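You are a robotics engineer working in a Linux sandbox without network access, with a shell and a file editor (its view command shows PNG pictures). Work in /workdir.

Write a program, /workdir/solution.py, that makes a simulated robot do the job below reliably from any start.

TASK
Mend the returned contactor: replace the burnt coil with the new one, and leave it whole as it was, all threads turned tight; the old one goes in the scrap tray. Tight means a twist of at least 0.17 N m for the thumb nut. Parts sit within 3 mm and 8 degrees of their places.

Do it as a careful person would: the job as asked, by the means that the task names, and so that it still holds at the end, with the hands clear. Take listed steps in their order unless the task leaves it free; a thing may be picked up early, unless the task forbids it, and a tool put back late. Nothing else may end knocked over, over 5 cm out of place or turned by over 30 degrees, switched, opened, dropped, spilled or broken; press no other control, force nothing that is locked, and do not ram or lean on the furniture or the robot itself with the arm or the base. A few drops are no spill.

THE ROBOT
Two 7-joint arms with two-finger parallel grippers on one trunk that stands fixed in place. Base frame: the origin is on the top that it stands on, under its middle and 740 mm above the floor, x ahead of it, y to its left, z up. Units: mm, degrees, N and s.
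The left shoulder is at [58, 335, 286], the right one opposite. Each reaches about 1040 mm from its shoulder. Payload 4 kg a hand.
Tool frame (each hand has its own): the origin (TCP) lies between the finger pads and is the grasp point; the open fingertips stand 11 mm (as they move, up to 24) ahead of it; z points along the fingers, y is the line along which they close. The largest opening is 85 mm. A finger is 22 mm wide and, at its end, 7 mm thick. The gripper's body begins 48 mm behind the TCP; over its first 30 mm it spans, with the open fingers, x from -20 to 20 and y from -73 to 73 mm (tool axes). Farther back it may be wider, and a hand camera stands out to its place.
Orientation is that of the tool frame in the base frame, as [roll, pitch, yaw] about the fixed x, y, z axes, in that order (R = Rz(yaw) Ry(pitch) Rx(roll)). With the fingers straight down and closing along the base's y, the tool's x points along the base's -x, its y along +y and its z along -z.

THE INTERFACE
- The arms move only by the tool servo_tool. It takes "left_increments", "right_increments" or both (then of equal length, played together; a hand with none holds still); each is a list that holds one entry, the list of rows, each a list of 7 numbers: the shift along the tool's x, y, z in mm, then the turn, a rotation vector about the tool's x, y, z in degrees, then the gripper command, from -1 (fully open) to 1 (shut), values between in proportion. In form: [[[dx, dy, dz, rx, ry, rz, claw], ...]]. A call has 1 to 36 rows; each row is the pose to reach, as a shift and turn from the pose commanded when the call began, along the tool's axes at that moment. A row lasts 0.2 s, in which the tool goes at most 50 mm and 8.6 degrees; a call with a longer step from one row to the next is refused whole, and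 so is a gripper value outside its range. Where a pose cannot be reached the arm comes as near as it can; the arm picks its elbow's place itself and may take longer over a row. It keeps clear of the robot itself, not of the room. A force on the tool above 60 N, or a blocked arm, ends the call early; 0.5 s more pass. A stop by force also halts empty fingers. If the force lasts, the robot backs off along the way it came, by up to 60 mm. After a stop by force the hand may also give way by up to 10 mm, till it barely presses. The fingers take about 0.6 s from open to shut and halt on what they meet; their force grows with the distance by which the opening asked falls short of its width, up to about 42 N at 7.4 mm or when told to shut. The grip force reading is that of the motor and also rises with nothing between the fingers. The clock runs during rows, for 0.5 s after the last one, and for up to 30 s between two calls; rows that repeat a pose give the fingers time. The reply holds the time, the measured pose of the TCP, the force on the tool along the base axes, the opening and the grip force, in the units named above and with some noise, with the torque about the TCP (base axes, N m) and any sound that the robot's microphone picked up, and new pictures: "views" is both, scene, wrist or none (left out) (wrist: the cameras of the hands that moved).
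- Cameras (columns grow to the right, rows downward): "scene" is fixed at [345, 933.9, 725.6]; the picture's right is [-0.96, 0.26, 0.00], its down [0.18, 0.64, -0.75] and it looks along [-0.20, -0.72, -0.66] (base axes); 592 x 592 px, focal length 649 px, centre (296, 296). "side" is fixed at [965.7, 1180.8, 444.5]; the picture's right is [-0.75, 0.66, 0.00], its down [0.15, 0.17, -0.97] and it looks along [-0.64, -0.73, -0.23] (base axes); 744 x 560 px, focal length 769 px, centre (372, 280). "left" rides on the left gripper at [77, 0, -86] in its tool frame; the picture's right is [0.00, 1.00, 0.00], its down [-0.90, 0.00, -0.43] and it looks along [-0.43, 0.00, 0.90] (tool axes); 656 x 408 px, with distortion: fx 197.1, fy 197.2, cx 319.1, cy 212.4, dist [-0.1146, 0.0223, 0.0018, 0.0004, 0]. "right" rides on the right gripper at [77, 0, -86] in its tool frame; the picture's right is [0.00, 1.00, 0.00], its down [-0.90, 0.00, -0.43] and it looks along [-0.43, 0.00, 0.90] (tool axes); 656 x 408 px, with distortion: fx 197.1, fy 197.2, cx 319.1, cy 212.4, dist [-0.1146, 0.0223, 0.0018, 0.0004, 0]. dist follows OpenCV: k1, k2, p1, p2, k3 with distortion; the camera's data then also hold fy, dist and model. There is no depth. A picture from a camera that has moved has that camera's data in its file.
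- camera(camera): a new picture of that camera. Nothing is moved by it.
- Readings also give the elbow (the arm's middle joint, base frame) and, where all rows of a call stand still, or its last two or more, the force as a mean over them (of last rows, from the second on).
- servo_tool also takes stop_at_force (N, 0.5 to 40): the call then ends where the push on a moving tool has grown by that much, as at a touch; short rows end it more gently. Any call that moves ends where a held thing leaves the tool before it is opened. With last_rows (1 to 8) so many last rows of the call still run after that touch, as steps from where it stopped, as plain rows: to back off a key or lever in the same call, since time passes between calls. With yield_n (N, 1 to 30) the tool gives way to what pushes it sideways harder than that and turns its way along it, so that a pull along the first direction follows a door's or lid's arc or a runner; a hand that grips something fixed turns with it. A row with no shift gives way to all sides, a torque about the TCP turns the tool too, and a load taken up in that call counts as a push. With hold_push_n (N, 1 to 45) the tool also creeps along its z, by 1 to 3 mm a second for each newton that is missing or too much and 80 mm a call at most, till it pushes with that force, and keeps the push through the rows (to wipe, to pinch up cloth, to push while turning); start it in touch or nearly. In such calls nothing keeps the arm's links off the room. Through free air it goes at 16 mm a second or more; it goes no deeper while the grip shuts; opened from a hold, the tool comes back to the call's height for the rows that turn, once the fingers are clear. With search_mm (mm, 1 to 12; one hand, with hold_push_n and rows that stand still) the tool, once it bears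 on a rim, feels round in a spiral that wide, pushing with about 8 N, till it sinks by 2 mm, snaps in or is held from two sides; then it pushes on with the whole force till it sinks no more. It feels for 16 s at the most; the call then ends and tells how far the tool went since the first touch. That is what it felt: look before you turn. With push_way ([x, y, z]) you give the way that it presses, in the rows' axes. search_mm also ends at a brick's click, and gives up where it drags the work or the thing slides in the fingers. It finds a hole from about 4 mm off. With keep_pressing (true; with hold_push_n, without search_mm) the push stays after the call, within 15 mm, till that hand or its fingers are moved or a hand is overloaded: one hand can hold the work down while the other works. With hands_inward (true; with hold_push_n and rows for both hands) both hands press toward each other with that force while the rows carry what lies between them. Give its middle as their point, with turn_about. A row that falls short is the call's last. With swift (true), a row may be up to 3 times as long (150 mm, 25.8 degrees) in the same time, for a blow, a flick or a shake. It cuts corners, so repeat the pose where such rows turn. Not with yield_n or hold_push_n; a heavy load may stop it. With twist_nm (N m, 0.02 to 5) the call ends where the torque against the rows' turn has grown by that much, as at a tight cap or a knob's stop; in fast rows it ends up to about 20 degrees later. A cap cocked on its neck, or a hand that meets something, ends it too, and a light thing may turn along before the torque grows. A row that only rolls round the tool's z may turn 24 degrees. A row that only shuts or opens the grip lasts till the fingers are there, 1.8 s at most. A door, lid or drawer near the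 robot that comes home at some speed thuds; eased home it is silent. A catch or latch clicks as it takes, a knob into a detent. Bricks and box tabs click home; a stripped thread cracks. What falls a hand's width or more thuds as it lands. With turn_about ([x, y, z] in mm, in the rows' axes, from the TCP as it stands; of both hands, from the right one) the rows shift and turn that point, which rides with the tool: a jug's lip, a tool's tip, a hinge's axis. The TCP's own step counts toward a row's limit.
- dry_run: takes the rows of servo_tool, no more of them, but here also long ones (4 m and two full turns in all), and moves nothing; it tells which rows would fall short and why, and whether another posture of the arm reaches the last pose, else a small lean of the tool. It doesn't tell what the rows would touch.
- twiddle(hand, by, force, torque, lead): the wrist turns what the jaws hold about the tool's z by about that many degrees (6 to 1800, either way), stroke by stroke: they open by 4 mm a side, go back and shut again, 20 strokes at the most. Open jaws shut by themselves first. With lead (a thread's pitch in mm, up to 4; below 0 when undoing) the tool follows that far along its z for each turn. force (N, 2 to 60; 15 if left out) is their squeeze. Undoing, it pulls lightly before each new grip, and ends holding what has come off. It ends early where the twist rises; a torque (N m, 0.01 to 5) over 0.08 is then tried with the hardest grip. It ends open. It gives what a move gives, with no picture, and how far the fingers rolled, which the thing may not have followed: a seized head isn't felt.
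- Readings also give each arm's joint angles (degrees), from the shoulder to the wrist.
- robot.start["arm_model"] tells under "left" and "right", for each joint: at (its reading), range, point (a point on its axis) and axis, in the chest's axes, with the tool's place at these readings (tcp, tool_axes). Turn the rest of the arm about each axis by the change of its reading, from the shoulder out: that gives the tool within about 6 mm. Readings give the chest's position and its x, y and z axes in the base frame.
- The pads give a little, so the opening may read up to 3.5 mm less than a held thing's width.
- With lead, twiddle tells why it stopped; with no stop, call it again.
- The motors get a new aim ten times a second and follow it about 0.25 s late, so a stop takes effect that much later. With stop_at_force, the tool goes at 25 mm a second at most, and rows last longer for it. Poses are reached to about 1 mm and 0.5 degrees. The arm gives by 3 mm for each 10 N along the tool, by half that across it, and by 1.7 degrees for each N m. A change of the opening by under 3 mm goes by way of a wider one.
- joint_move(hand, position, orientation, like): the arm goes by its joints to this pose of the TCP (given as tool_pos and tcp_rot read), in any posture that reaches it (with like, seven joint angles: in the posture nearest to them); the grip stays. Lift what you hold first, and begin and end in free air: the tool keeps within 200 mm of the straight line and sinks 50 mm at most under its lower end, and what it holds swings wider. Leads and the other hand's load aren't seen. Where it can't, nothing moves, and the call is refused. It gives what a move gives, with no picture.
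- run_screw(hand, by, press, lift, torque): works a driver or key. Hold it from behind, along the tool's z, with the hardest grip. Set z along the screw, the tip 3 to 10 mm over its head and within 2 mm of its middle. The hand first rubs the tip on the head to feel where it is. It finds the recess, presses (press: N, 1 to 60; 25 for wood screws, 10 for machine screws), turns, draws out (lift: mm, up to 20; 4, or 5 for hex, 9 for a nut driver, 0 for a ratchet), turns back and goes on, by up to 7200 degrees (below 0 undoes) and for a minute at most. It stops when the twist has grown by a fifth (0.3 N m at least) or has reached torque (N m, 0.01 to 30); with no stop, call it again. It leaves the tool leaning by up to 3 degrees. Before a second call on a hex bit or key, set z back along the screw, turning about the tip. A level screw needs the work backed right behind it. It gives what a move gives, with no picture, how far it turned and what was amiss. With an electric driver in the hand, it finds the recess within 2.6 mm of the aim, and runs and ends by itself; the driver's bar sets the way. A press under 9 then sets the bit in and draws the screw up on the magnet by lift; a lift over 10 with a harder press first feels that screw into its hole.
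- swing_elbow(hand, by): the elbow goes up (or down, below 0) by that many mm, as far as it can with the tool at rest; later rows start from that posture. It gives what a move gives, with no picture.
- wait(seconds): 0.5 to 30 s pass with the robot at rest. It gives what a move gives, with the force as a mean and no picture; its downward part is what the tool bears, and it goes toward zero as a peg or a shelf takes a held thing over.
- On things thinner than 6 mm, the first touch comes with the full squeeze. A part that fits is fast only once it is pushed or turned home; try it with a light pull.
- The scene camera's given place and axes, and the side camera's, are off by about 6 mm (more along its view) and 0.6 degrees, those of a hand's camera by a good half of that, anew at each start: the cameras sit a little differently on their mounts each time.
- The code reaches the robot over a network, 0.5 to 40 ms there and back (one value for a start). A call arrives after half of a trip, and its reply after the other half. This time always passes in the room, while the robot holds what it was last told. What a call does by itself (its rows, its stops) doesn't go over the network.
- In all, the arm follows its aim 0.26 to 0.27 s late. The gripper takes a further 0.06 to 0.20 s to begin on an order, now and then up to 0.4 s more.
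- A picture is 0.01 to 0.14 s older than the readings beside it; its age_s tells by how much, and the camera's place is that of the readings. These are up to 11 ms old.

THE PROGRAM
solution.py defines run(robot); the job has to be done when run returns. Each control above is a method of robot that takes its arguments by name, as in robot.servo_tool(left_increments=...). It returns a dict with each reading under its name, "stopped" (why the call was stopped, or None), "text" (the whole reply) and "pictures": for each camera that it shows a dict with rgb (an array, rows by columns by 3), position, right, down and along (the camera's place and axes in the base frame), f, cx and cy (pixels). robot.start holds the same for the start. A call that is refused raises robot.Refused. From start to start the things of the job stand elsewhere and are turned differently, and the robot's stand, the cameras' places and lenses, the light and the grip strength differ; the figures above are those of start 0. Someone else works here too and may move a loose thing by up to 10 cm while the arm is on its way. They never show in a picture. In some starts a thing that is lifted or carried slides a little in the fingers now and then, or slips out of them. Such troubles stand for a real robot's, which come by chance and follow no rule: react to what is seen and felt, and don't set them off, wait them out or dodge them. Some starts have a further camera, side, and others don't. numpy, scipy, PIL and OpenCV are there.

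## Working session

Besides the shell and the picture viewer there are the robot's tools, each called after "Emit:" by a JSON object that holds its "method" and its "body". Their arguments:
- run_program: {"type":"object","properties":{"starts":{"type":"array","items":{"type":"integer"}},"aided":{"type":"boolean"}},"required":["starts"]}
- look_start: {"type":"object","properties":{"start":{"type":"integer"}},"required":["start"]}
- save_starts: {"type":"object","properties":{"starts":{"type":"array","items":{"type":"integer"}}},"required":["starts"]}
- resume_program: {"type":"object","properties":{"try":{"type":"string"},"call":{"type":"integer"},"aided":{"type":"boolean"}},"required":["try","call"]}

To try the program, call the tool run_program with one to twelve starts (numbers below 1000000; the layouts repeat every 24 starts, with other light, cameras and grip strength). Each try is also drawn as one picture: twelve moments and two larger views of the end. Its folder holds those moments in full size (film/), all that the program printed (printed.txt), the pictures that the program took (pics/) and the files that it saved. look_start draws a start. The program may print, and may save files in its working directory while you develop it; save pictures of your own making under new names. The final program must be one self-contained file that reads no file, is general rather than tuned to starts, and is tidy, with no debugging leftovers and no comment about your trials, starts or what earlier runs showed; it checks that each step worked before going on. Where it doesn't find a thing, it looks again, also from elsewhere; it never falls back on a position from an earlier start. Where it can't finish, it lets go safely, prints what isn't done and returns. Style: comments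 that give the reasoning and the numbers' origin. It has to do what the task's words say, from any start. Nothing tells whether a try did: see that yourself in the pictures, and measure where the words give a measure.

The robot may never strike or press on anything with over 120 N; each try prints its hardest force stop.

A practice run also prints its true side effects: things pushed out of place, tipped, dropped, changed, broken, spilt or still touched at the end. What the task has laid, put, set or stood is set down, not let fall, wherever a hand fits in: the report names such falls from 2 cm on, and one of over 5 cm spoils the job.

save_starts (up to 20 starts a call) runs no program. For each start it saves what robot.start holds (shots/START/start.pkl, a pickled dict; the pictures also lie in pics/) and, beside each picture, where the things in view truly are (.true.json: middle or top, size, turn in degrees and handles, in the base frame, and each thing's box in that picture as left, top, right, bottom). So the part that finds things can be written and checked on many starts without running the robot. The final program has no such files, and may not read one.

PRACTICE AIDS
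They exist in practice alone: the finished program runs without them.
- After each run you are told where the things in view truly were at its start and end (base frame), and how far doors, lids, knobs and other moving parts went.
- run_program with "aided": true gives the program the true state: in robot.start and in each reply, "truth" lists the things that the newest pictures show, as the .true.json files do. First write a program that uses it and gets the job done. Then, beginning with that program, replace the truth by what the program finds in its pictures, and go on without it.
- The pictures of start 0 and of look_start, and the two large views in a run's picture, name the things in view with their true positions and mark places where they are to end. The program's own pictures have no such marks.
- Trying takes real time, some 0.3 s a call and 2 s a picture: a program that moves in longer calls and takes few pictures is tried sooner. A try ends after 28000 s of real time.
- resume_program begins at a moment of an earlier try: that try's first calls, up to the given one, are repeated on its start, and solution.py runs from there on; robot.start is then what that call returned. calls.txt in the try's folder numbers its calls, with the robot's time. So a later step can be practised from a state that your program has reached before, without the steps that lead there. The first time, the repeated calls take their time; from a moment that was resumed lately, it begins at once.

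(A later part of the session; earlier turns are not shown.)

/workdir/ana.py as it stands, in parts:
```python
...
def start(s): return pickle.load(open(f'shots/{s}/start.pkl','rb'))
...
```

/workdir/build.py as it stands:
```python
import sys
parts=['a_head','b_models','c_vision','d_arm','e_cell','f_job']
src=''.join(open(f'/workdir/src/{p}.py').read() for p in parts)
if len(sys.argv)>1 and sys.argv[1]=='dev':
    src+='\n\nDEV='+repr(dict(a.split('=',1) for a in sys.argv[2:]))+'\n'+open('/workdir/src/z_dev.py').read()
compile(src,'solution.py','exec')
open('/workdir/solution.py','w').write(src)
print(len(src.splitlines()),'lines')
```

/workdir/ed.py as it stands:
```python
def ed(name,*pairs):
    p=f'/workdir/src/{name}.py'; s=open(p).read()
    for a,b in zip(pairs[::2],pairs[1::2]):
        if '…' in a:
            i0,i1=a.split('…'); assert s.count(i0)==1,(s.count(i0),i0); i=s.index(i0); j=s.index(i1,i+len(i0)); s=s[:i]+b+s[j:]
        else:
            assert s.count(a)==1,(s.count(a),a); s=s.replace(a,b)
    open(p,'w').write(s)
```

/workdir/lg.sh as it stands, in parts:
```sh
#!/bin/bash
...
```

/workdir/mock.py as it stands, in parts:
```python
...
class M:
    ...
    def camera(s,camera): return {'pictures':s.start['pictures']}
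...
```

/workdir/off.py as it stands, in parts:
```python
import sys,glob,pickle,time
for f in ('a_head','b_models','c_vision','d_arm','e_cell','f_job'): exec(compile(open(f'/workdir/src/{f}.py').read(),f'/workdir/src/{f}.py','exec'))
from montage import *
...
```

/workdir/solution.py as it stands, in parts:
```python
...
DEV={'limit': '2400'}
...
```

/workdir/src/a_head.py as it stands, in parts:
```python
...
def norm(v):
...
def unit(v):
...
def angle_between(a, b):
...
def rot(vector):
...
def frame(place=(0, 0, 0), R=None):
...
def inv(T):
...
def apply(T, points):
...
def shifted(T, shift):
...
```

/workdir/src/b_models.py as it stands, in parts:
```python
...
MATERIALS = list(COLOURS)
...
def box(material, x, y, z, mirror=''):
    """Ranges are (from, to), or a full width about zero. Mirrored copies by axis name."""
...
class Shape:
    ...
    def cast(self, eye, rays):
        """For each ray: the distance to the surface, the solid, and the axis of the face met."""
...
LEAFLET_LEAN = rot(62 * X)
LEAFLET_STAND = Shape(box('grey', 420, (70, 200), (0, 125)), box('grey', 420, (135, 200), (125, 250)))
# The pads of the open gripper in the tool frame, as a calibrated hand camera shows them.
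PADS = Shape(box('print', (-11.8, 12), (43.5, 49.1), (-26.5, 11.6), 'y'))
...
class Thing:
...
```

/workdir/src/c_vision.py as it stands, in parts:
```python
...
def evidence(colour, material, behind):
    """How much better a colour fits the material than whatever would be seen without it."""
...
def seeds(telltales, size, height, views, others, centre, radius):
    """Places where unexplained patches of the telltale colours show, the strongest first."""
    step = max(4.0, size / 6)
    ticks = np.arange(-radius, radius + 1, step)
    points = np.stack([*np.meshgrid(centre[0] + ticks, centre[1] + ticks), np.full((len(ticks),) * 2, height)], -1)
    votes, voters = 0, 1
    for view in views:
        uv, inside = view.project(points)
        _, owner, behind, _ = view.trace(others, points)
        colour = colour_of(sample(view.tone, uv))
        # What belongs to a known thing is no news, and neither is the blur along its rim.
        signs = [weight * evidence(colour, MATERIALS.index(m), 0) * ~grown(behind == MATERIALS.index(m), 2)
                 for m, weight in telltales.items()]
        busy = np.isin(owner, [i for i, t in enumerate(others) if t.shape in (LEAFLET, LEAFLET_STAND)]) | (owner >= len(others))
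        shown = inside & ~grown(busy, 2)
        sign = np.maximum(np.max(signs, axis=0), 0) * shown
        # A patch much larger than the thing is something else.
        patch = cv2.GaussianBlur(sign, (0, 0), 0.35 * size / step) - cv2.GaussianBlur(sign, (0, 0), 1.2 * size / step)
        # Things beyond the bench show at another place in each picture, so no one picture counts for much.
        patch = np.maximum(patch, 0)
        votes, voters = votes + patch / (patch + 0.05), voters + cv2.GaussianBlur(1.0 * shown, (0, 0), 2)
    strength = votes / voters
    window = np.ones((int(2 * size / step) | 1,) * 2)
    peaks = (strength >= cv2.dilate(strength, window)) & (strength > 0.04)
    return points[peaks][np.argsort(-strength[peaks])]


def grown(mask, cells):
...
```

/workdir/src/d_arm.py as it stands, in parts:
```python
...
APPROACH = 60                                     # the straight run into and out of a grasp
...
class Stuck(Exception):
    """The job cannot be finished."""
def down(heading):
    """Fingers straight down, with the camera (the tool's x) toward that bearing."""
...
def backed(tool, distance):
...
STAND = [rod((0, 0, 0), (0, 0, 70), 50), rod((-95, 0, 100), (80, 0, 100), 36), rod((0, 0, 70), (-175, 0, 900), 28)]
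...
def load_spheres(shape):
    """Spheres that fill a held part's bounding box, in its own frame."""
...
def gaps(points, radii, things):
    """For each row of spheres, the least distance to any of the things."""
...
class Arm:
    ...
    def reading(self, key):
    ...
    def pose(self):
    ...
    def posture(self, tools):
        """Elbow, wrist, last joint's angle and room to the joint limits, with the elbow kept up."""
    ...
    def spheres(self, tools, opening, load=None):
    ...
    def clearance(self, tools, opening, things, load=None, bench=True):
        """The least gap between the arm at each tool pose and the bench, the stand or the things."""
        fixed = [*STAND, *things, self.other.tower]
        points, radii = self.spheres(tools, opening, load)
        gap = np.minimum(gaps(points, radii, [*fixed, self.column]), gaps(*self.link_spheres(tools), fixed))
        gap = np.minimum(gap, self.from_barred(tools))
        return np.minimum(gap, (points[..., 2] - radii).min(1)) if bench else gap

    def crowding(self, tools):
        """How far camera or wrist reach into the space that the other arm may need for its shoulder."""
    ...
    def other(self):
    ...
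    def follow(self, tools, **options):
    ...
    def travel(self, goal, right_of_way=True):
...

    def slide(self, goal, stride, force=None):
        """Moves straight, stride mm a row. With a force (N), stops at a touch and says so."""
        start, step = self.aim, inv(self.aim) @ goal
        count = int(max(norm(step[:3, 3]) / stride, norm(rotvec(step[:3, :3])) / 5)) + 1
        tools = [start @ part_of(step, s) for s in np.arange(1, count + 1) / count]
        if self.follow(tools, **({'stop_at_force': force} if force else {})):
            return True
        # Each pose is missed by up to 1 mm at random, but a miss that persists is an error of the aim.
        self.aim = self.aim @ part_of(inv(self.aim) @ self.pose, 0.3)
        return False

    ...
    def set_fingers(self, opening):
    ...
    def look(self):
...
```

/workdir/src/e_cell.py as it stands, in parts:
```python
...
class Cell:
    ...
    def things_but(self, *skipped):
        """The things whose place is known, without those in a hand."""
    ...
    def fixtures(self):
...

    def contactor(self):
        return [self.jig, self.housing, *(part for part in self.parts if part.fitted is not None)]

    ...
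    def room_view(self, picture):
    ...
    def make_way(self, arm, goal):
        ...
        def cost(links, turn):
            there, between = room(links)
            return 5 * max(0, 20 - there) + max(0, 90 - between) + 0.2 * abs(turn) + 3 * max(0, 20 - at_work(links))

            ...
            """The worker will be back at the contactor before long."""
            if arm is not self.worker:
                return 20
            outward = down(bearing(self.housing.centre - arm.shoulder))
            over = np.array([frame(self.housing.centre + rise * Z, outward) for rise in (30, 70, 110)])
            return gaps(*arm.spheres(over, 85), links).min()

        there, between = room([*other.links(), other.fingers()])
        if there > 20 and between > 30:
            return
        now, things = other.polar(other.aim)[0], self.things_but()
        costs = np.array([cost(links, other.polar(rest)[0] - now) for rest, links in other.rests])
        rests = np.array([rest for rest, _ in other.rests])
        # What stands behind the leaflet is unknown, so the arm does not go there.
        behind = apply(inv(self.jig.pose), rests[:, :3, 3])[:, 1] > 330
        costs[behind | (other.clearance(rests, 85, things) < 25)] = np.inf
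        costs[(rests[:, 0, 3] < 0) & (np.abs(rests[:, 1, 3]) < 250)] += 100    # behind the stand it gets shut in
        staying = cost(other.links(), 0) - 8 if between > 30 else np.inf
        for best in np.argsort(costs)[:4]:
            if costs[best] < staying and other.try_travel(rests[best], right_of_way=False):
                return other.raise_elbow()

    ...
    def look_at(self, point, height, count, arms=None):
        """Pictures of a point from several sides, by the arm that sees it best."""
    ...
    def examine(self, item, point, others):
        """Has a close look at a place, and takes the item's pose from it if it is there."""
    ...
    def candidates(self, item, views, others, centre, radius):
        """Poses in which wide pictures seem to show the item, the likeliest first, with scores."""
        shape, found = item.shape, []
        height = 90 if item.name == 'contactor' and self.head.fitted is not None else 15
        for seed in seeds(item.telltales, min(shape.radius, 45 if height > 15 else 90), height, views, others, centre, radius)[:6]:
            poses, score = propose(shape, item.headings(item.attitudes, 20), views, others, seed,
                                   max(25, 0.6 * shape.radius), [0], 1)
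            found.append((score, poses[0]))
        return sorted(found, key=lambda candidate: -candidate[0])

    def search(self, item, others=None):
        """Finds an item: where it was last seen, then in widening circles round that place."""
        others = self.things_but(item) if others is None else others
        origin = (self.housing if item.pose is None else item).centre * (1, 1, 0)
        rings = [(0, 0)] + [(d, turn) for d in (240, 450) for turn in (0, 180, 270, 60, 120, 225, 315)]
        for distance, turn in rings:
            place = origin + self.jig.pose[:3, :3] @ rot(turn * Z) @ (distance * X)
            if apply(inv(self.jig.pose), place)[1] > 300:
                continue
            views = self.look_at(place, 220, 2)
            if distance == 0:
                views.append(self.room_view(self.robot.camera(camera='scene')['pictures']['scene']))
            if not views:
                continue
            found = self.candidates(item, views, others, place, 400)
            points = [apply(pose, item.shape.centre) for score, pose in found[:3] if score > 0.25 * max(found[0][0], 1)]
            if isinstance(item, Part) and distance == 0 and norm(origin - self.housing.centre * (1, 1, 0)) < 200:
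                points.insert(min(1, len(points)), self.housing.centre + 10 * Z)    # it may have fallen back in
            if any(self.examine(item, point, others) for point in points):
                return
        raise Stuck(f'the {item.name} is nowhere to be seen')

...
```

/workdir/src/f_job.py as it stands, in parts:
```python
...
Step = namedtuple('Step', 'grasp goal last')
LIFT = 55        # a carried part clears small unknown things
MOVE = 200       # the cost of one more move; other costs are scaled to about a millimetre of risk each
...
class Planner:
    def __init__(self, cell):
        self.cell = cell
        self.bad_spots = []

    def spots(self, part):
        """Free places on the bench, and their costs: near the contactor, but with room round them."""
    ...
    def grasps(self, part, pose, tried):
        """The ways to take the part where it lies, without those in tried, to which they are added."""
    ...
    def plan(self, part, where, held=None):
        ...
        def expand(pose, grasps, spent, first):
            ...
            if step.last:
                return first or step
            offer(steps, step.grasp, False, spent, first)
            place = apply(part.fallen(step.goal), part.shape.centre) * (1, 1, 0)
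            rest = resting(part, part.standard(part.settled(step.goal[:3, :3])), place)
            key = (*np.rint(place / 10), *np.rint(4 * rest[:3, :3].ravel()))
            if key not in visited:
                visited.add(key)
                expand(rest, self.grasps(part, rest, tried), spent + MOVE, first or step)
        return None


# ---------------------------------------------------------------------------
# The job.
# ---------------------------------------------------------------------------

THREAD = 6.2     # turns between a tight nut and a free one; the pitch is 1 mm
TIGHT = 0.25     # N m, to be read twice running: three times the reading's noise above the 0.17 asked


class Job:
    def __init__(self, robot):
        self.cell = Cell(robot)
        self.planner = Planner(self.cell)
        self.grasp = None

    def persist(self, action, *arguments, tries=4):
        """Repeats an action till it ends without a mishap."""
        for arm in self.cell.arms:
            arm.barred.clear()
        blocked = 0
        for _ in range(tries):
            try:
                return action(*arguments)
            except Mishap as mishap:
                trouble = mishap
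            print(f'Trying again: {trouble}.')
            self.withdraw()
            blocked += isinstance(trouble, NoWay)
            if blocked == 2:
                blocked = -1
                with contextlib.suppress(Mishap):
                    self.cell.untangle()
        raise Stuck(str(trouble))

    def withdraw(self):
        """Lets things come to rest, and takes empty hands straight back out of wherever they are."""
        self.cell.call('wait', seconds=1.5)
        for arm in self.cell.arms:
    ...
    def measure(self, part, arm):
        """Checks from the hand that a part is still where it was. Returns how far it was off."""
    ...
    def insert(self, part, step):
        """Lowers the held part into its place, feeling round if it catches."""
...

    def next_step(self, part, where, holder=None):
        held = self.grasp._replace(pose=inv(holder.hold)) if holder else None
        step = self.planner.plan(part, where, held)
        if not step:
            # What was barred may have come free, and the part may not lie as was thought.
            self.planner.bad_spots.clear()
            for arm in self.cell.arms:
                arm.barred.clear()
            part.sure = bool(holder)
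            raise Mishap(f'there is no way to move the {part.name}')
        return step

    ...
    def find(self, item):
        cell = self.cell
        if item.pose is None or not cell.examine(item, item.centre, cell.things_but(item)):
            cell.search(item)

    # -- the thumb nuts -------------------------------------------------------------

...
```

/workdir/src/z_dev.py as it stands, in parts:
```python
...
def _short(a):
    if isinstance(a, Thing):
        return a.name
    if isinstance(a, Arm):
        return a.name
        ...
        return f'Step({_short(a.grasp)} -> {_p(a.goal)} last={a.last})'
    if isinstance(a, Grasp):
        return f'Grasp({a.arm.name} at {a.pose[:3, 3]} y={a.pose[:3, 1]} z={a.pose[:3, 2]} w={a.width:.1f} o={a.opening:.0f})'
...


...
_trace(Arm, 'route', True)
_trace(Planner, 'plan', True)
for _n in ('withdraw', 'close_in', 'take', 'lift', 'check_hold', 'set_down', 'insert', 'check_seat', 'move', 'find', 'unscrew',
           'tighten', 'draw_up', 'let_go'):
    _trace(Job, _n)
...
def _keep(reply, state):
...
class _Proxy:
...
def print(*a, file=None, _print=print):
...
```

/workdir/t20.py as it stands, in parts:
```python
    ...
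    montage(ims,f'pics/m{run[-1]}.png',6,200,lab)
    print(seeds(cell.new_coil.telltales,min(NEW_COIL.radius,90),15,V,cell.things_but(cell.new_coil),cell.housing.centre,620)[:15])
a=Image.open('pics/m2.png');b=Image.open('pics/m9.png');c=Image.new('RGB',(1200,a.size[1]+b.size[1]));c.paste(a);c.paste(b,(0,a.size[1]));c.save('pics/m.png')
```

```bash
cd /workdir; cp -r src src_bak3; python3 - <<'E'
from ed import ed
ed('b_models', '''# The pads of the open gripper''', '''# The bench stands in a corner, with another one at its right. Plain walls give a camera nothing
# to hold on to, so the arms keep within these bounds round the jig, which include all of the work.
BOUNDS = Shape(box('grey', 3000, (535, 700), (0, 1500)), box('grey', (-950, -775), 3000, (0, 1500)),
               box('grey', (1080, 1250), 3000, (0, 400)))
# The pads of the open gripper''')
ed('c_vision', '''        signs = [weight * evidence(colour, MATERIALS.index(m), 0) * ~grown(behind == MATERIALS.index(m), 2)
                 for m, weight in telltales.items()]
''', '''        ground = cv2.dilate(behind.astype(np.uint8), np.ones((5, 5)))    # strong colours come last in the list
        signs = [weight * evidence(colour, MATERIALS.index(m), ground) * ~grown(behind == MATERIALS.index(m), 2)
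                 for m, weight in telltales.items()]
''')
ed('d_arm', '''        fixed = [*STAND, *things, self.other.tower]
''', '''        fixed = [*STAND, *things, self.other.tower, *self.cell.bounds()]
''')
ed('e_cell', '''    def contactor(self):
''', '''    def bounds(self):
        return [Thing('bounds', BOUNDS, self.jig.pose)] * (self.jig.pose is not None)

    def contactor(self):
''', '''centre, radius)[:6]:''', '''centre, radius)[:10]:''',
'''            return 5 * max(0, 20 - there) + max(0, 90 - between)''', '''            return 5 * max(0, 35 - there) + max(0, 90 - between)''',
'''        if there > 20 and between > 30:''', '''        if there > 30 and between > 30:''',
'''        # What stands behind the leaflet is unknown, so the arm does not go there.
        behind = apply(inv(self.jig.pose), rests[:, :3, 3])[:, 1] > 330
        costs[behind | (other.clearance(rests, 85, things) < 25)] = np.inf
''', '''        costs[other.clearance(rests, 85, things) < 40] = np.inf
''',
'''        rings = [(0, 0)] + [(d, turn) for d in (240, 450) for turn in (0, 180, 270, 60, 120, 225, 315)]
        for distance, turn in rings:…    def on_jig''', '''        rings = [(0, 0)] + [(d, turn) for d in (240, 450) for turn in (180, 0, 270, 60, 120, 225, 315)]
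        examined = []
        for distance, turn in rings:
            place = origin + self.jig.pose[:3, :3] @ rot(turn * Z) @ (distance * X)
            views = self.look_at(place, 220, 2) if self.on_bench(place) else []
            if distance == 0:
                views.append(self.room_view(self.robot.camera(camera='scene')['pictures']['scene']))
            if not views:
                continue
            found = self.candidates(item, views, others, place, 400)
            points = [apply(pose, item.shape.centre) for score, pose in found[:3] if score > 0.25 * max(found[0][0], 1)]
            if isinstance(item, Part) and distance == 0 and norm(origin - self.housing.centre * (1, 1, 0)) < 200:
                points.insert(min(1, len(points)), self.housing.centre + 10 * Z)    # it may have fallen back in
            for point in points:
                # A place gets a second chance, as other sides may be open to view by then.
                if self.on_bench(point) and sum(norm(point - other) < 25 for other in examined) < 2:
                    examined.append(point)
                    if self.examine(item, point, others):
                        return
        raise Stuck(f'the {item.name} is nowhere to be seen')

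    def on_bench(self, point):
        """Whether a point is worth a look: the jig stands near the bench's front edge, inside the bounds."""
        local = apply(inv(self.jig.pose), point)
        return local[1] > -330 and -750 < local[0] < 900 and local[1] < 480

''')
ed('f_job', '''        if item.pose is None or not cell.examine(item, item.centre, cell.things_but(item)):
            cell.search(item)
''', '''        if item.pose is None or not cell.examine(item, item.centre, cell.things_but(item)):
            item.pose = None
            cell.search(item)
''')
E
sed -i 's/min(NEW_COIL.radius,90),15,V,cell.things_but(cell.new_coil),cell.housing.centre,620)\[:15\]/min(NEW_COIL.radius,90),15,V,cell.things_but(cell.new_coil),cell.housing.centre,620)[:6]/' t20.py; python3 t20.py
```

```text
[[243.  960.9  15. ]
 [123.  -91.6  15. ]
 [248.4 437.4  15. ]
 [177.5 148.4  15. ]
 [123.   39.3  15. ]
 [155.7 960.9  15. ]]
[[158.3 -55.   15. ]
 [267.3 970.2  15. ]
 [398.2 561.2  15. ]
 [212.8 141.3  15. ]
 [158.3 195.9  15. ]
 [ 92.8  32.3  15. ]]
```

```bash
cd /workdir; python3 - <<'E'
from ed import ed
ed('e_cell', '''        for seed in seeds(item.telltales, min(shape.radius, 45 if height > 15 else 90), height, views, others, centre, radius)[:10]:
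''', '''        places = seeds(item.telltales, min(shape.radius, 45 if height > 15 else 90), height, views, others, centre, radius)
        for seed in [place for place in places if self.jig.pose is None or self.on_bench(place)][:8]:
''', '''                if self.on_bench(point) and sum(''', '''                if sum(''')
ed('d_arm', '''    def slide(self, goal, stride, force=None):''', '''    def slide(self, goal, stride, force=None, **options):''',
'''        if self.follow(tools, **({'stop_at_force': force} if force else {})):''',
'''        if self.follow(tools, **options, **({'stop_at_force': force} if force else {})):''')
ed('f_job', '''LIFT = 55 ''', '''Nudge = namedtuple('Nudge', 'arm tool shift on_top')
NUDGE = 45       # takes a part out of a corner
LIFT = 55 ''',
'''        self.bad_spots = []

''', '''        self.bad_spots, self.nudged = [], []

''',
'''                expand(rest, self.grasps(part, rest, tried), spent + MOVE, first or step)
        return None
''', '''                expand(rest, self.grasps(part, rest, tried), spent + MOVE, first or step)
        return None

    def ways_out(self, part):
        """The directions in which a part could be slid toward free bench, with their costs, the cheapest first."""
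        things, load = self.cell.things_but(part) + self.cell.fixtures(), load_spheres(part.shape)
        ways = np.array([rot(turn * Z) @ X for turn in range(0, 360, 15)])
        body = apply(part.pose, load[:, :3]) + 2 * Z
        swept = np.array([gaps(body + share * NUDGE * ways[:, None], load[:, 3], things) for share in (0, 0.2, 0.5, 1)])
        places, costs = self.spots(part)
        costs = (norm(part.centre + NUDGE * ways[:, None] - places) + 0.15 * costs).min(1, initial=1000)
        costs += 8 * np.maximum(0, np.minimum(swept[0], 0) - swept[1:]).sum(0)
        return [(costs[i], ways[i]) for i in np.argsort(costs)]

    def nudge(self, part):
        """How the shut fingertips can move a part that no grasp fits, or None.

        They push it from behind if there is room for them, and else drag it by its top."""
        cell, things, corners = self.cell, self.cell.things_but(part), apply(part.pose, part.shape.hull)
        leans = [0 * X] + [lean * rot(side * Z) @ X for lean in (18, 34, 48) for side in range(0, 360, 30)]
        hands = np.array([frame(R=rot(lean) @ down(heading)) for lean in leans for heading in range(0, 360, 30)])
        points, radii = cell.worker.spheres(hands, 0)
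        lowest = (points[..., 2] - radii).argmin(1)
        hands[:, :3, 3] = radii[lowest, None] * Z - points[np.arange(len(hands)), lowest]    # their tips at the origin
        eye = part.centre + 100 * Z
        top = eye - min(100, part.shape.cast(apply(inv(part.pose), eye), -part.pose[2:3, :3])[0][0]) * Z
        options = []
        for (cost, way), arm, on_top in itertools.product(self.ways_out(part)[:9], cell.arms, (False, True)):
            behind = 0 if on_top else ((part.centre - corners) @ way).max() + 15
            tools, shift = shifted(hands, top if on_top else part.centre - behind * way - 3 * Z), (NUDGE + 10 * (not on_top)) * way
            cost += 30 * on_top + 40 * (arm is not cell.worker)
            cost += 60 * sum(norm(place - part.centre) < 12 and way @ earlier > 0.8 and on_top == mode
                             for place, earlier, mode in self.nudged)
            if options and cost > min(option[0] for option in options):
                continue
            path = np.array([tools, backed(tools, APPROACH), shifted(tools, shift / 2), shifted(tools, shift)])
            path = path[:, np.min([arm.posture(poses)[3] for poses in path], axis=0) > 0]
            gap = np.full(path.shape[1], 12.0)
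            for poses, obstacles in zip(path, [things + [part] * (not on_top)] * 2 + [things] * 2):
                if (gap > 1.5).any():
                    gap[gap > 1.5] = np.minimum(gap[gap > 1.5], arm.clearance(poses[gap > 1.5], 0, obstacles))
            for tool, least in zip(path[0, gap > 1.5], gap[gap > 1.5]):
                risk = 3 * (12 - least) + 0.3 * angle_between(tool[:3, 2], -Z) + 2 * arm.crowding(tool[None])[0]
                options.append((cost + risk, Nudge(arm, tool, shift, on_top)))
        if not options:
            return None
        nudge = min(options, key=lambda option: option[0])[1]
        self.nudged.append((part.centre, unit(nudge.shift), nudge.on_top))
        return nudge
''',
'''    def next_step(self, part, where, holder=None):
''', '''    def nudge(self, part):
        """Slides a part out of a tight spot, with less force than would drag the jig."""
        nudge = self.planner.nudge(part)
        if not nudge:
            return
        arm, tool, shift, on_top = nudge
        arm.set_fingers(0)
        arm.travel(backed(tool, APPROACH))
        self.measure(part, arm)
        part.sure = False
        if not on_top:
            if not arm.slide(tool, 4, force=4):
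                arm.slide(shifted(tool, shift), 3, force=5)
        elif arm.slide(shifted(tool, 4 * Z), 4, force=3) or arm.slide(shifted(tool, -8 * Z), 1, force=3):
            arm.slide(shifted(arm.aim, shift), 3, hold_push_n=4, push_way=(-arm.aim[2, :3]).tolist())
        arm.slide(shifted(backed(arm.aim, 12), -2 * unit(shift)), 4)

    def next_step(self, part, where, holder=None):
''',
'''        if not step:
            # What was barred''', '''        if not step:
            if not holder and part.fitted is None:
                self.nudge(part)
            # What was barred''')
E
cat > src/x_resume.py <<'E'
_R, _I = DEV['run'], int(DEV['pic'])
def _kl(i):
    s = pickle.load(open(f'/workdir/runs/{_R}/keep/{i:03d}.pkl', 'rb')); s['pic']['rgb'] = cv2.imdecode(s['pic']['rgb'], 1); return s
_pinit = _Proxy.__init__
def _pi(self, robot):
    ks = [_kl(k) for k in range(4)]
    self._r, self.Refused, self.now = robot, robot.Refused, {k: v for k, v in robot.start.items() if k != 'pictures'}
    self.start = {**ks[0]['reply'], 'pictures': {k['cam']: k['pic'] for k in ks[::-1] if 'poses' not in k}}
    self._state = {**self.start, **self.now}
    _keep(self.start, self.start)
_Proxy.__init__ = _pi
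def _setstate(cell, s):
    cell.reply.update(s['reply'])
    if 'poses' not in s: return
    for t, (n, p) in zip((cell.jig, cell.housing, cell.tray, cell.board, cell.leaflet, *cell.parts), s['poses']): t.pose = p
    for p, f in zip(cell.parts, s['fitted']): p.fitted = f
    if cell.leaflet.pose is not None: cell.easel.pose = cell.leaflet.pose @ frame(R=LEAFLET_LEAN.T)
    for a in cell.arms:
        a.camera.mount, a.camera.stiffness = s['mounts'][a.name]
def _restore(job):
    cell = job.cell; robot = cell.robot
    for i in range(20):
        s = _kl(i)
        if i > 3 and 'survey' not in s['tag']: break
        _setstate(cell, s)
        if s['cam'] in ('scene', 'side'): cell.overview.append(cell.room_view(s['pic']))
        elif 'poses' in s:
            class F:
                def camera(self, camera): return {'pictures': {camera: s['pic']}}
            cell.robot = F(); cell.overview.append(cell.arms[s['cam'] == 'right'].look()); cell.robot = robot
    _setstate(cell, _kl(_I)); cell.reply.update(robot.now)
    for a in cell.arms: a.aim, a.opening = a.pose, min(85, float(a.reading('grip_width')))
    above = np.array([cell.housing.pose @ frame((x, 0, z), down(0)) for x in (-34, 34) for z in (58, 200)])
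    cell.worker = max(cell.arms, key=lambda arm: -np.abs(norm(above[:, :2, 3] - arm.shoulder[:2]) - 480).max())
    for p in cell.parts: p.sure = p.fitted is not None
_tasks0 = Job.tasks
Job.tasks = lambda self: [('restore', _restore, self)] + _tasks0(self)[int(DEV['from']):]
if 'more' in DEV: exec(open('/workdir/src/' + DEV['more']).read())
E
sed -i "s/'tighten', 'draw_up', 'let_go'):/'tighten', 'draw_up', 'let_go', 'nudge'):/; s/^_trace(Planner, 'plan', True)/_trace(Planner, 'plan', True)\n_trace(Planner, 'nudge', True)/" src/z_dev.py
python3 - <<'E'
import sys; sys.path.insert(0,'/workdir')
from ed import ed
ed('z_dev','''    if isinstance(a, Grasp):''','''    if isinstance(a, Nudge):
        return f'Nudge({a.arm.name} at {a.tool[:3, 3]} z={a.tool[:3, 2]} x={a.tool[:3, 0]} by {a.shift} top={a.on_top})'
    if isinstance(a, Grasp):''')
E
cat > t22.py <<'E'
from t17 import *
c=load('028_start21'); P=Planner(c); part=c.new_coil
print([(round(k),w[:2].round(2)) for k,w in P.ways_out(part)[:9]])
for _ in range(3):
    t0=time.time(); n=P.nudge(part); print(time.time()-t0, n and (n.arm.name,n.tool[:3,3],n.tool[:3,2],n.tool[:3,0],n.shift,n.on_top))
E
python3 t22.py; grep -n "picture 7[2-6]" runs/028_start21/log.txt
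```

```text
[(117, array([0.7, 0.7])), (117, array([0.9, 0.5])), (122, array([1. , 0.3])), (129, array([1., 0.])), (131, array([0.5, 0.9])), (146, array([ 1. , -0.3])), (154, array([-0.9, -0.5])), (178, array([-0.7, -0.7])), (187, array([ 0.9, -0.5]))]
1.0288496017456055 ('left', array([110.2, 269.4,  73.6]), array([-0.6, -0.4, -0.7]), array([ 0.5, -0.9, -0. ]), array([31.8, 31.8,  0. ]), True)
1.0297572612762451 ('left', array([110.2, 269.4,  73.6]), array([-0.6, -0.4, -0.7]), array([ 0.5, -0.9, -0. ]), array([45.,  0.,  0.]), True)
1.0026941299438477 ('left', array([ 97.9, 263.8,  74.5]), array([ 0. ,  0.6, -0.8]), array([-1.,  0.,  0.]), array([-39. , -22.5,   0. ]), True)
721: 669.7    47c           #278 picture 72 right
723: 672.9    47c           #280 picture 73 right
725: 679.5    47c           #282 picture 74 right
757: 684.7    48c         #285 picture 75 right
759: 686.7    48c         #287 picture 76 right
```

```bash
cd /workdir; python3 - <<'E'
from ed import ed
ed('f_job', '''            path = path[:, np.min([arm.posture(poses)[3] for poses in path], axis=0) > 0]
            gap = np.full(path.shape[1], 12.0)
''', '''            gap = np.minimum(12, np.min([arm.posture(poses)[3] for poses in path], axis=0))
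''')
E
python3 t22.py; python3 build.py dev limit=2400 extra=x_resume.py run=028_start21 pic=75 from=9 tasks=10
```

```text
[(117, array([0.7, 0.7])), (117, array([0.9, 0.5])), (122, array([1. , 0.3])), (129, array([1., 0.])), (131, array([0.5, 0.9])), (146, array([ 1. , -0.3])), (154, array([-0.9, -0.5])), (178, array([-0.7, -0.7])), (187, array([ 0.9, -0.5]))]
1.0070867538452148 ('left', array([108.1, 267.2,  73.6]), array([-0.7,  0. , -0.7]), array([-0., -1.,  0.]), array([39. , 22.5,  0. ]), True)
1.0990278720855713 ('left', array([108.1, 267.2,  73.6]), array([-0.7,  0. , -0.7]), array([-0., -1.,  0.]), array([ 43.5, -11.6,   0. ]), True)
0.9466946125030518 ('left', array([110.2, 269.3,  73.6]), array([ 0. ,  0.7, -0.7]), array([1., 0., 0.]), array([-39. , -22.5,   0. ]), True)
2423 lines
```

Emit:
{"method": "resume_program", "body": {"try": "028_start21", "call": 282, "aided": true}}

```text
start 21: the program ran to its end; ended at 680 s after 0 calls; force stops 0; side effects: none; picture: runs/029_start21/film.png
truly, at the start (base frame, mm): new coil middle [153.0, 371.0, 17.0], turned -68.0 degrees; contact head middle [140.0, 175.0, 79.0], turned -90.0 degrees; thumb nut middle [140.0, 209.0, 110.0], turned -90.0 degrees; thumb nut middle [140.0, 141.0, 110.0], turned -90.0 degrees; burnt coil middle [138.0, 175.0, 42.0], turned -90.0 degrees; scrap tray top [92.0, -148.0, 4.0], turned -95.0 degrees; coil change leaflet middle [444.0, 202.0, 133.0], turned -81.0 degrees; magnet housing middle [140.0, 175.0, 62.0], turned -90.0 degrees; repair jig middle [140.0, 175.0, 9.0], turned -90.0 degrees
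truly, at the end (base frame, mm): new coil middle [106.0, 271.0, 29.0], turned -144.0 degrees; sprung armature middle [199.0, -4.0, 21.0], turned -90.0 degrees; contact head middle [299.0, -105.0, 23.0], turned -120.0 degrees; thumb nut middle [280.0, 155.0, 9.0], turned -6.0 degrees; thumb nut middle [280.0, 55.0, 9.0], turned 126.0 degrees; burnt coil middle [93.0, -132.0, 21.0], turned -120.0 degrees; scrap tray top [92.0, -148.0, 4.0], turned -95.0 degrees; magnet housing middle [140.0, 175.0, 62.0], turned -90.0 degrees; repair jig middle [140.0, 175.0, 9.0], turned -90.0 degrees; scrap tray middle [92.0, -148.0, 15.0], turned -95.0 degrees; coil change leaflet middle [444.0, 202.0, 133.0], turned -81.0 degrees; spare coil kit board middle [63.0, 505.0, 4.0], turned -86.0 degrees
                 ~~~~~~~~~~~~~~~~^^
  File "solution.py", line 725, in links
    (base, shoulder, _, elbow, _, wrist, _), tool = self.joint_points(), self.pose
                                                    ~~~~~~~~~~~~~~~~~^^
  File "solution.py", line 712, in joint_points
    start = self.cell.robot.start
            ^^^^^^^^^^^^^^^^^^^^^
AttributeError: 'F' object has no attribute 'start'
```

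```bash
cd /workdir; sed -i 's/^            class F:$/            class F:\n                start = robot.start/' src/x_resume.py; python3 build.py dev limit=2400 extra=x_resume.py run=028_start21 pic=75 from=9 tasks=10
```

```text
2423 lines
```

Emit:
{"method": "resume_program", "body": {"try": "028_start21", "call": 282, "aided": true}}

```text
start 21: the program ran to its end; ended at 861 s after 86 calls; force stops 0; side effects: none; picture: runs/030_start21/film.png
truly, at the start (base frame, mm): new coil middle [153.0, 371.0, 17.0], turned -68.0 degrees; contact head middle [140.0, 175.0, 79.0], turned -90.0 degrees; thumb nut middle [140.0, 209.0, 110.0], turned -90.0 degrees; thumb nut middle [140.0, 141.0, 110.0], turned -90.0 degrees; burnt coil middle [138.0, 175.0, 42.0], turned -90.0 degrees; scrap tray top [92.0, -148.0, 4.0], turned -95.0 degrees; coil change leaflet middle [444.0, 202.0, 133.0], turned -81.0 degrees; magnet housing middle [140.0, 175.0, 62.0], turned -90.0 degrees; repair jig middle [140.0, 175.0, 9.0], turned -90.0 degrees
truly, at the end (base frame, mm): new coil middle [139.0, 174.0, 42.0], turned -90.0 degrees; sprung armature middle [199.0, -4.0, 21.0], turned -90.0 degrees; contact head middle [299.0, -105.0, 23.0], turned -120.0 degrees; thumb nut middle [280.0, 155.0, 9.0], turned -6.0 degrees; thumb nut middle [280.0, 55.0, 9.0], turned 126.0 degrees; burnt coil middle [93.0, -132.0, 21.0], turned -120.0 degrees; scrap tray top [92.0, -148.0, 4.0], turned -95.0 degrees; magnet housing middle [140.0, 175.0, 62.0], turned -90.0 degrees; repair jig middle [140.0, 175.0, 9.0], turned -90.0 degrees; coil change leaflet middle [444.0, 202.0, 133.0], turned -81.0 degrees; scrap tray middle [92.0, -148.0, 15.0],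 turned -95.0 degrees; spare coil kit board middle [63.0, 505.0, 4.0], turned -86.0 degrees
Trying again: there is no way to move the new coil.
The contactor is mended.
```

```bash
cd /workdir; ./lg.sh 030_start21 2 0 9999 220 | grep -v "agree\|recogn" | sed -n '/= plan/,$p' | head -24; ./lg.sh 030_start21 0 0 9999 250
```

```text
 689.8 3c = plan(new coil, seat, None) new coil: c=[105. 272.3 28.5] yaw -144.5 tilt 76.5 | err [-0.4 0.5 -0.2] dyaw -0.5 true tilt 76
 689.8 3c > nudge(new coil)
 689.8 4c = nudge(new coil) -> Nudge(left at [107.9 267.3 73.7] z=[-0.7 0. -0.7] x=[-0. -1. 0.] by [39. 22.5 0.] top=True) new coil: c=[105. 272.3 28.5] yaw -144.5 tilt 76.5 | err [-0.4 0.5 -0.2] dyaw -0.5 true tilt 76
 693.9 4c #7 l2 [0. 0. 0.] -> [-36.3 696.8 380.8] [105.2] F [0. -0.5 -0.3] T 0.02 w 0.0 29.5 q [1 83 88 0] el4 
 699.2 4c #8 r23 [-66.3 -184.1 -295. 0. -0. 60.] -> [60. -59.1 377.5] [90.] F [-0.7 -0.3 -0.4] T -0.02 w 85.0 0.0 q [-10 99 87 2] el5 
 707.0 4c #9 l36 [-416.9 177.7 167. -3. -45.2 136.9] -> [243.5 341.2 212.3] [145.9 9. -40.] F [0. 1.1 0.] T 0.01 w 0.0 29.8 q [-44 117 78 45] el99 
 711.3 4c #10 l19 [-7.7 39.1 148.2 -9.3 -26.7 43.2] -> [152.2 266.8 113.] [132. 0.2 -89.9] F [-0.1 0.1 -0.3] T 0.01 w 0.0 29.5 q [-49 128 64 48] el189 
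 711.3 4c #11 picture 7 left
 711.3 4c < confirm -> 0.24 new coil: c=[105. 272.1 28.5] yaw -144.0 tilt 76.5 | err [-0.4 0.3 -0.2] dyaw -0.0 true tilt 76
 714.9 4c #12 l15 [0. 3. 57.3] f3 -> [107.7 266.9 78.5] [132. 0.1 -89.9] F [0.2 0.8 0.5] T 0.01 w 0.0 29.4 q [-44 136 51 44] el190 
 716.7 4c #13 l13 [-0.1 -9.1 8.1] f3 -> [106.5 266.5 74.3] [132. 0.2 -90.] F [-0.7 0.1 0.4] T -0.03 w 0.0 29.4 q [-44 136 50 44] el191 STOP stopped in row 6 (left hand): the force on the too 
 720.5 4c #14 l16 [-22.5 -26.1 -28.9] {'hold_push_n': 4, 'push_way': [0.003490651415223811, -0.7431402979848061, 0.6691265297862213]} -> [145.4 288.6 71.6] [131.7 -0.1 -90.] F [-0.9 -1. 3.9] T -0.01 w 0.0 29.7 q [-42 130
 721.6 4c #15 l3 [1. 1.2 -10.7] -> [153.3 287.8 79.] [131.9 0. -89.9] F [-0.4 -0.1 -0.3] T -0.03 w 0.0 29.6 q [-43 129 60 50] el181 
 721.6 4c < nudge new coil: c=[105. 272.1 28.5] yaw -144.0 tilt 76.5 | err [-29.4 -10.7 5.8] dyaw -10.0 true tilt 90 [1.2c]
 721.6 4c ! move Mishap there is no way to move the new coil
 721.6 4c PRINT Trying again: there is no way to move the new coil.
 721.6 4c > withdraw()
 723.6 4c #16 wait r n=0 {'seconds': 1.5} -> [60. -58.9 377.4] [90.1] F [-0.4 0.5 -0.7] T -0.01 w 85.0 0.0 q [-10 99 87 2] el5 
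 725.0 4c #17 l4 [0. -0. -30.] -> [176.9 289. 98.1] [131.9 0. -90.] F [1.7 0.8 -0.3] T 0.0 w 0.0 29.7 q [-45 124 66 52] el181 
 726.2 4c #18 l3 [0. 0. -30.] -> [198.5 288.5 118.7] [132. 0. -90.] F [0.8 0.4 0.2] T 0.0 w 0.0 30.0 q [-46 120 72 54] el179 
 727.5 4c #19 l4 [0. -0. -30.] -> [221.3 288.4 139.7] [131.9 0. -90.] F [0.1 0.4 0.9] T 0.01 w 0.0 29.3 q [-47 115 78 55] el173 
 728.9 4c #20 l4 [0. 0. -30.] -> [243.8 287.9 159.2] [131.9 0. -90.] F [0.6 0. -0.6] T 0.03 w 0.0 29.7 q [-48 110 83 56] el171 
 728.9 4c < withdraw -> None
 728.9 4c > move(new coil, seat)
 689.8 3c < locate new coil: c=[105. 272.3 28.5] yaw -144.5 tilt 76.5 | err [-0.4 0.5 -0.2] dyaw -0.5 true tilt 76 [1.6c]
 689.8 3c = plan(new coil, seat, None) new coil: c=[105. 272.3 28.5] yaw -144.5 tilt 76.5 | err [-0.4 0.5 -0.2] dyaw -0.5 true tilt 76
 721.6 4c ! move Mishap there is no way to move the new coil
 721.6 4c PRINT Trying again: there is no way to move the new coil.
 742.5 6c < locate new coil: c=[134.1 282.1 22.5] yaw -134.8 tilt 90.0 | err [-0.2 -0.6 -0.5] dyaw -0.8 true tilt 90 [1.6c]
 742.5 6c = plan(new coil, seat, None) -> Step(Grasp(right at [0. -16.9 20.] y=[1. 0. 0.] z=[0. 1. -0.3] w=36.0 o=58) -> [243. 310.5 8.5] yaw 29.7 tilt 24.0 last=False) new coil: c=[134.1 282.1 22.5] yaw -134.8 tilt 90.0 | err [-0.2 -0.6 -0.5] dyaw -
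 793.7 7c ! confirm Mishap the new coil is not where it was
 808.9 8c < locate new coil: c=[241. 316.6 15.5] yaw 29.4 | err [0. 0.6 -0.5] dyaw -0.6 [1.4c]
 808.9 8c = plan(new coil, seat, None) -> Step(Grasp(right at [0. -1.5 33.] y=[0. 1. 0.] z=[0. 0. -1.] w=45.0 o=67) -> [140. 175.6 25.] yaw -90.8 last=True) new coil: c=[241. 316.6 15.5] yaw 29.4 | err [0. 0.6 -0.5] dyaw -0.6
 856.9 10c < move new coil: c=[139.1 174.9 40.5] yaw -90.0 | err [0.1 0.9 -0.5] dyaw -0.0 [5.6c]
 856.9 10c PRINT The contactor is mended.
 861.0 10c END
```

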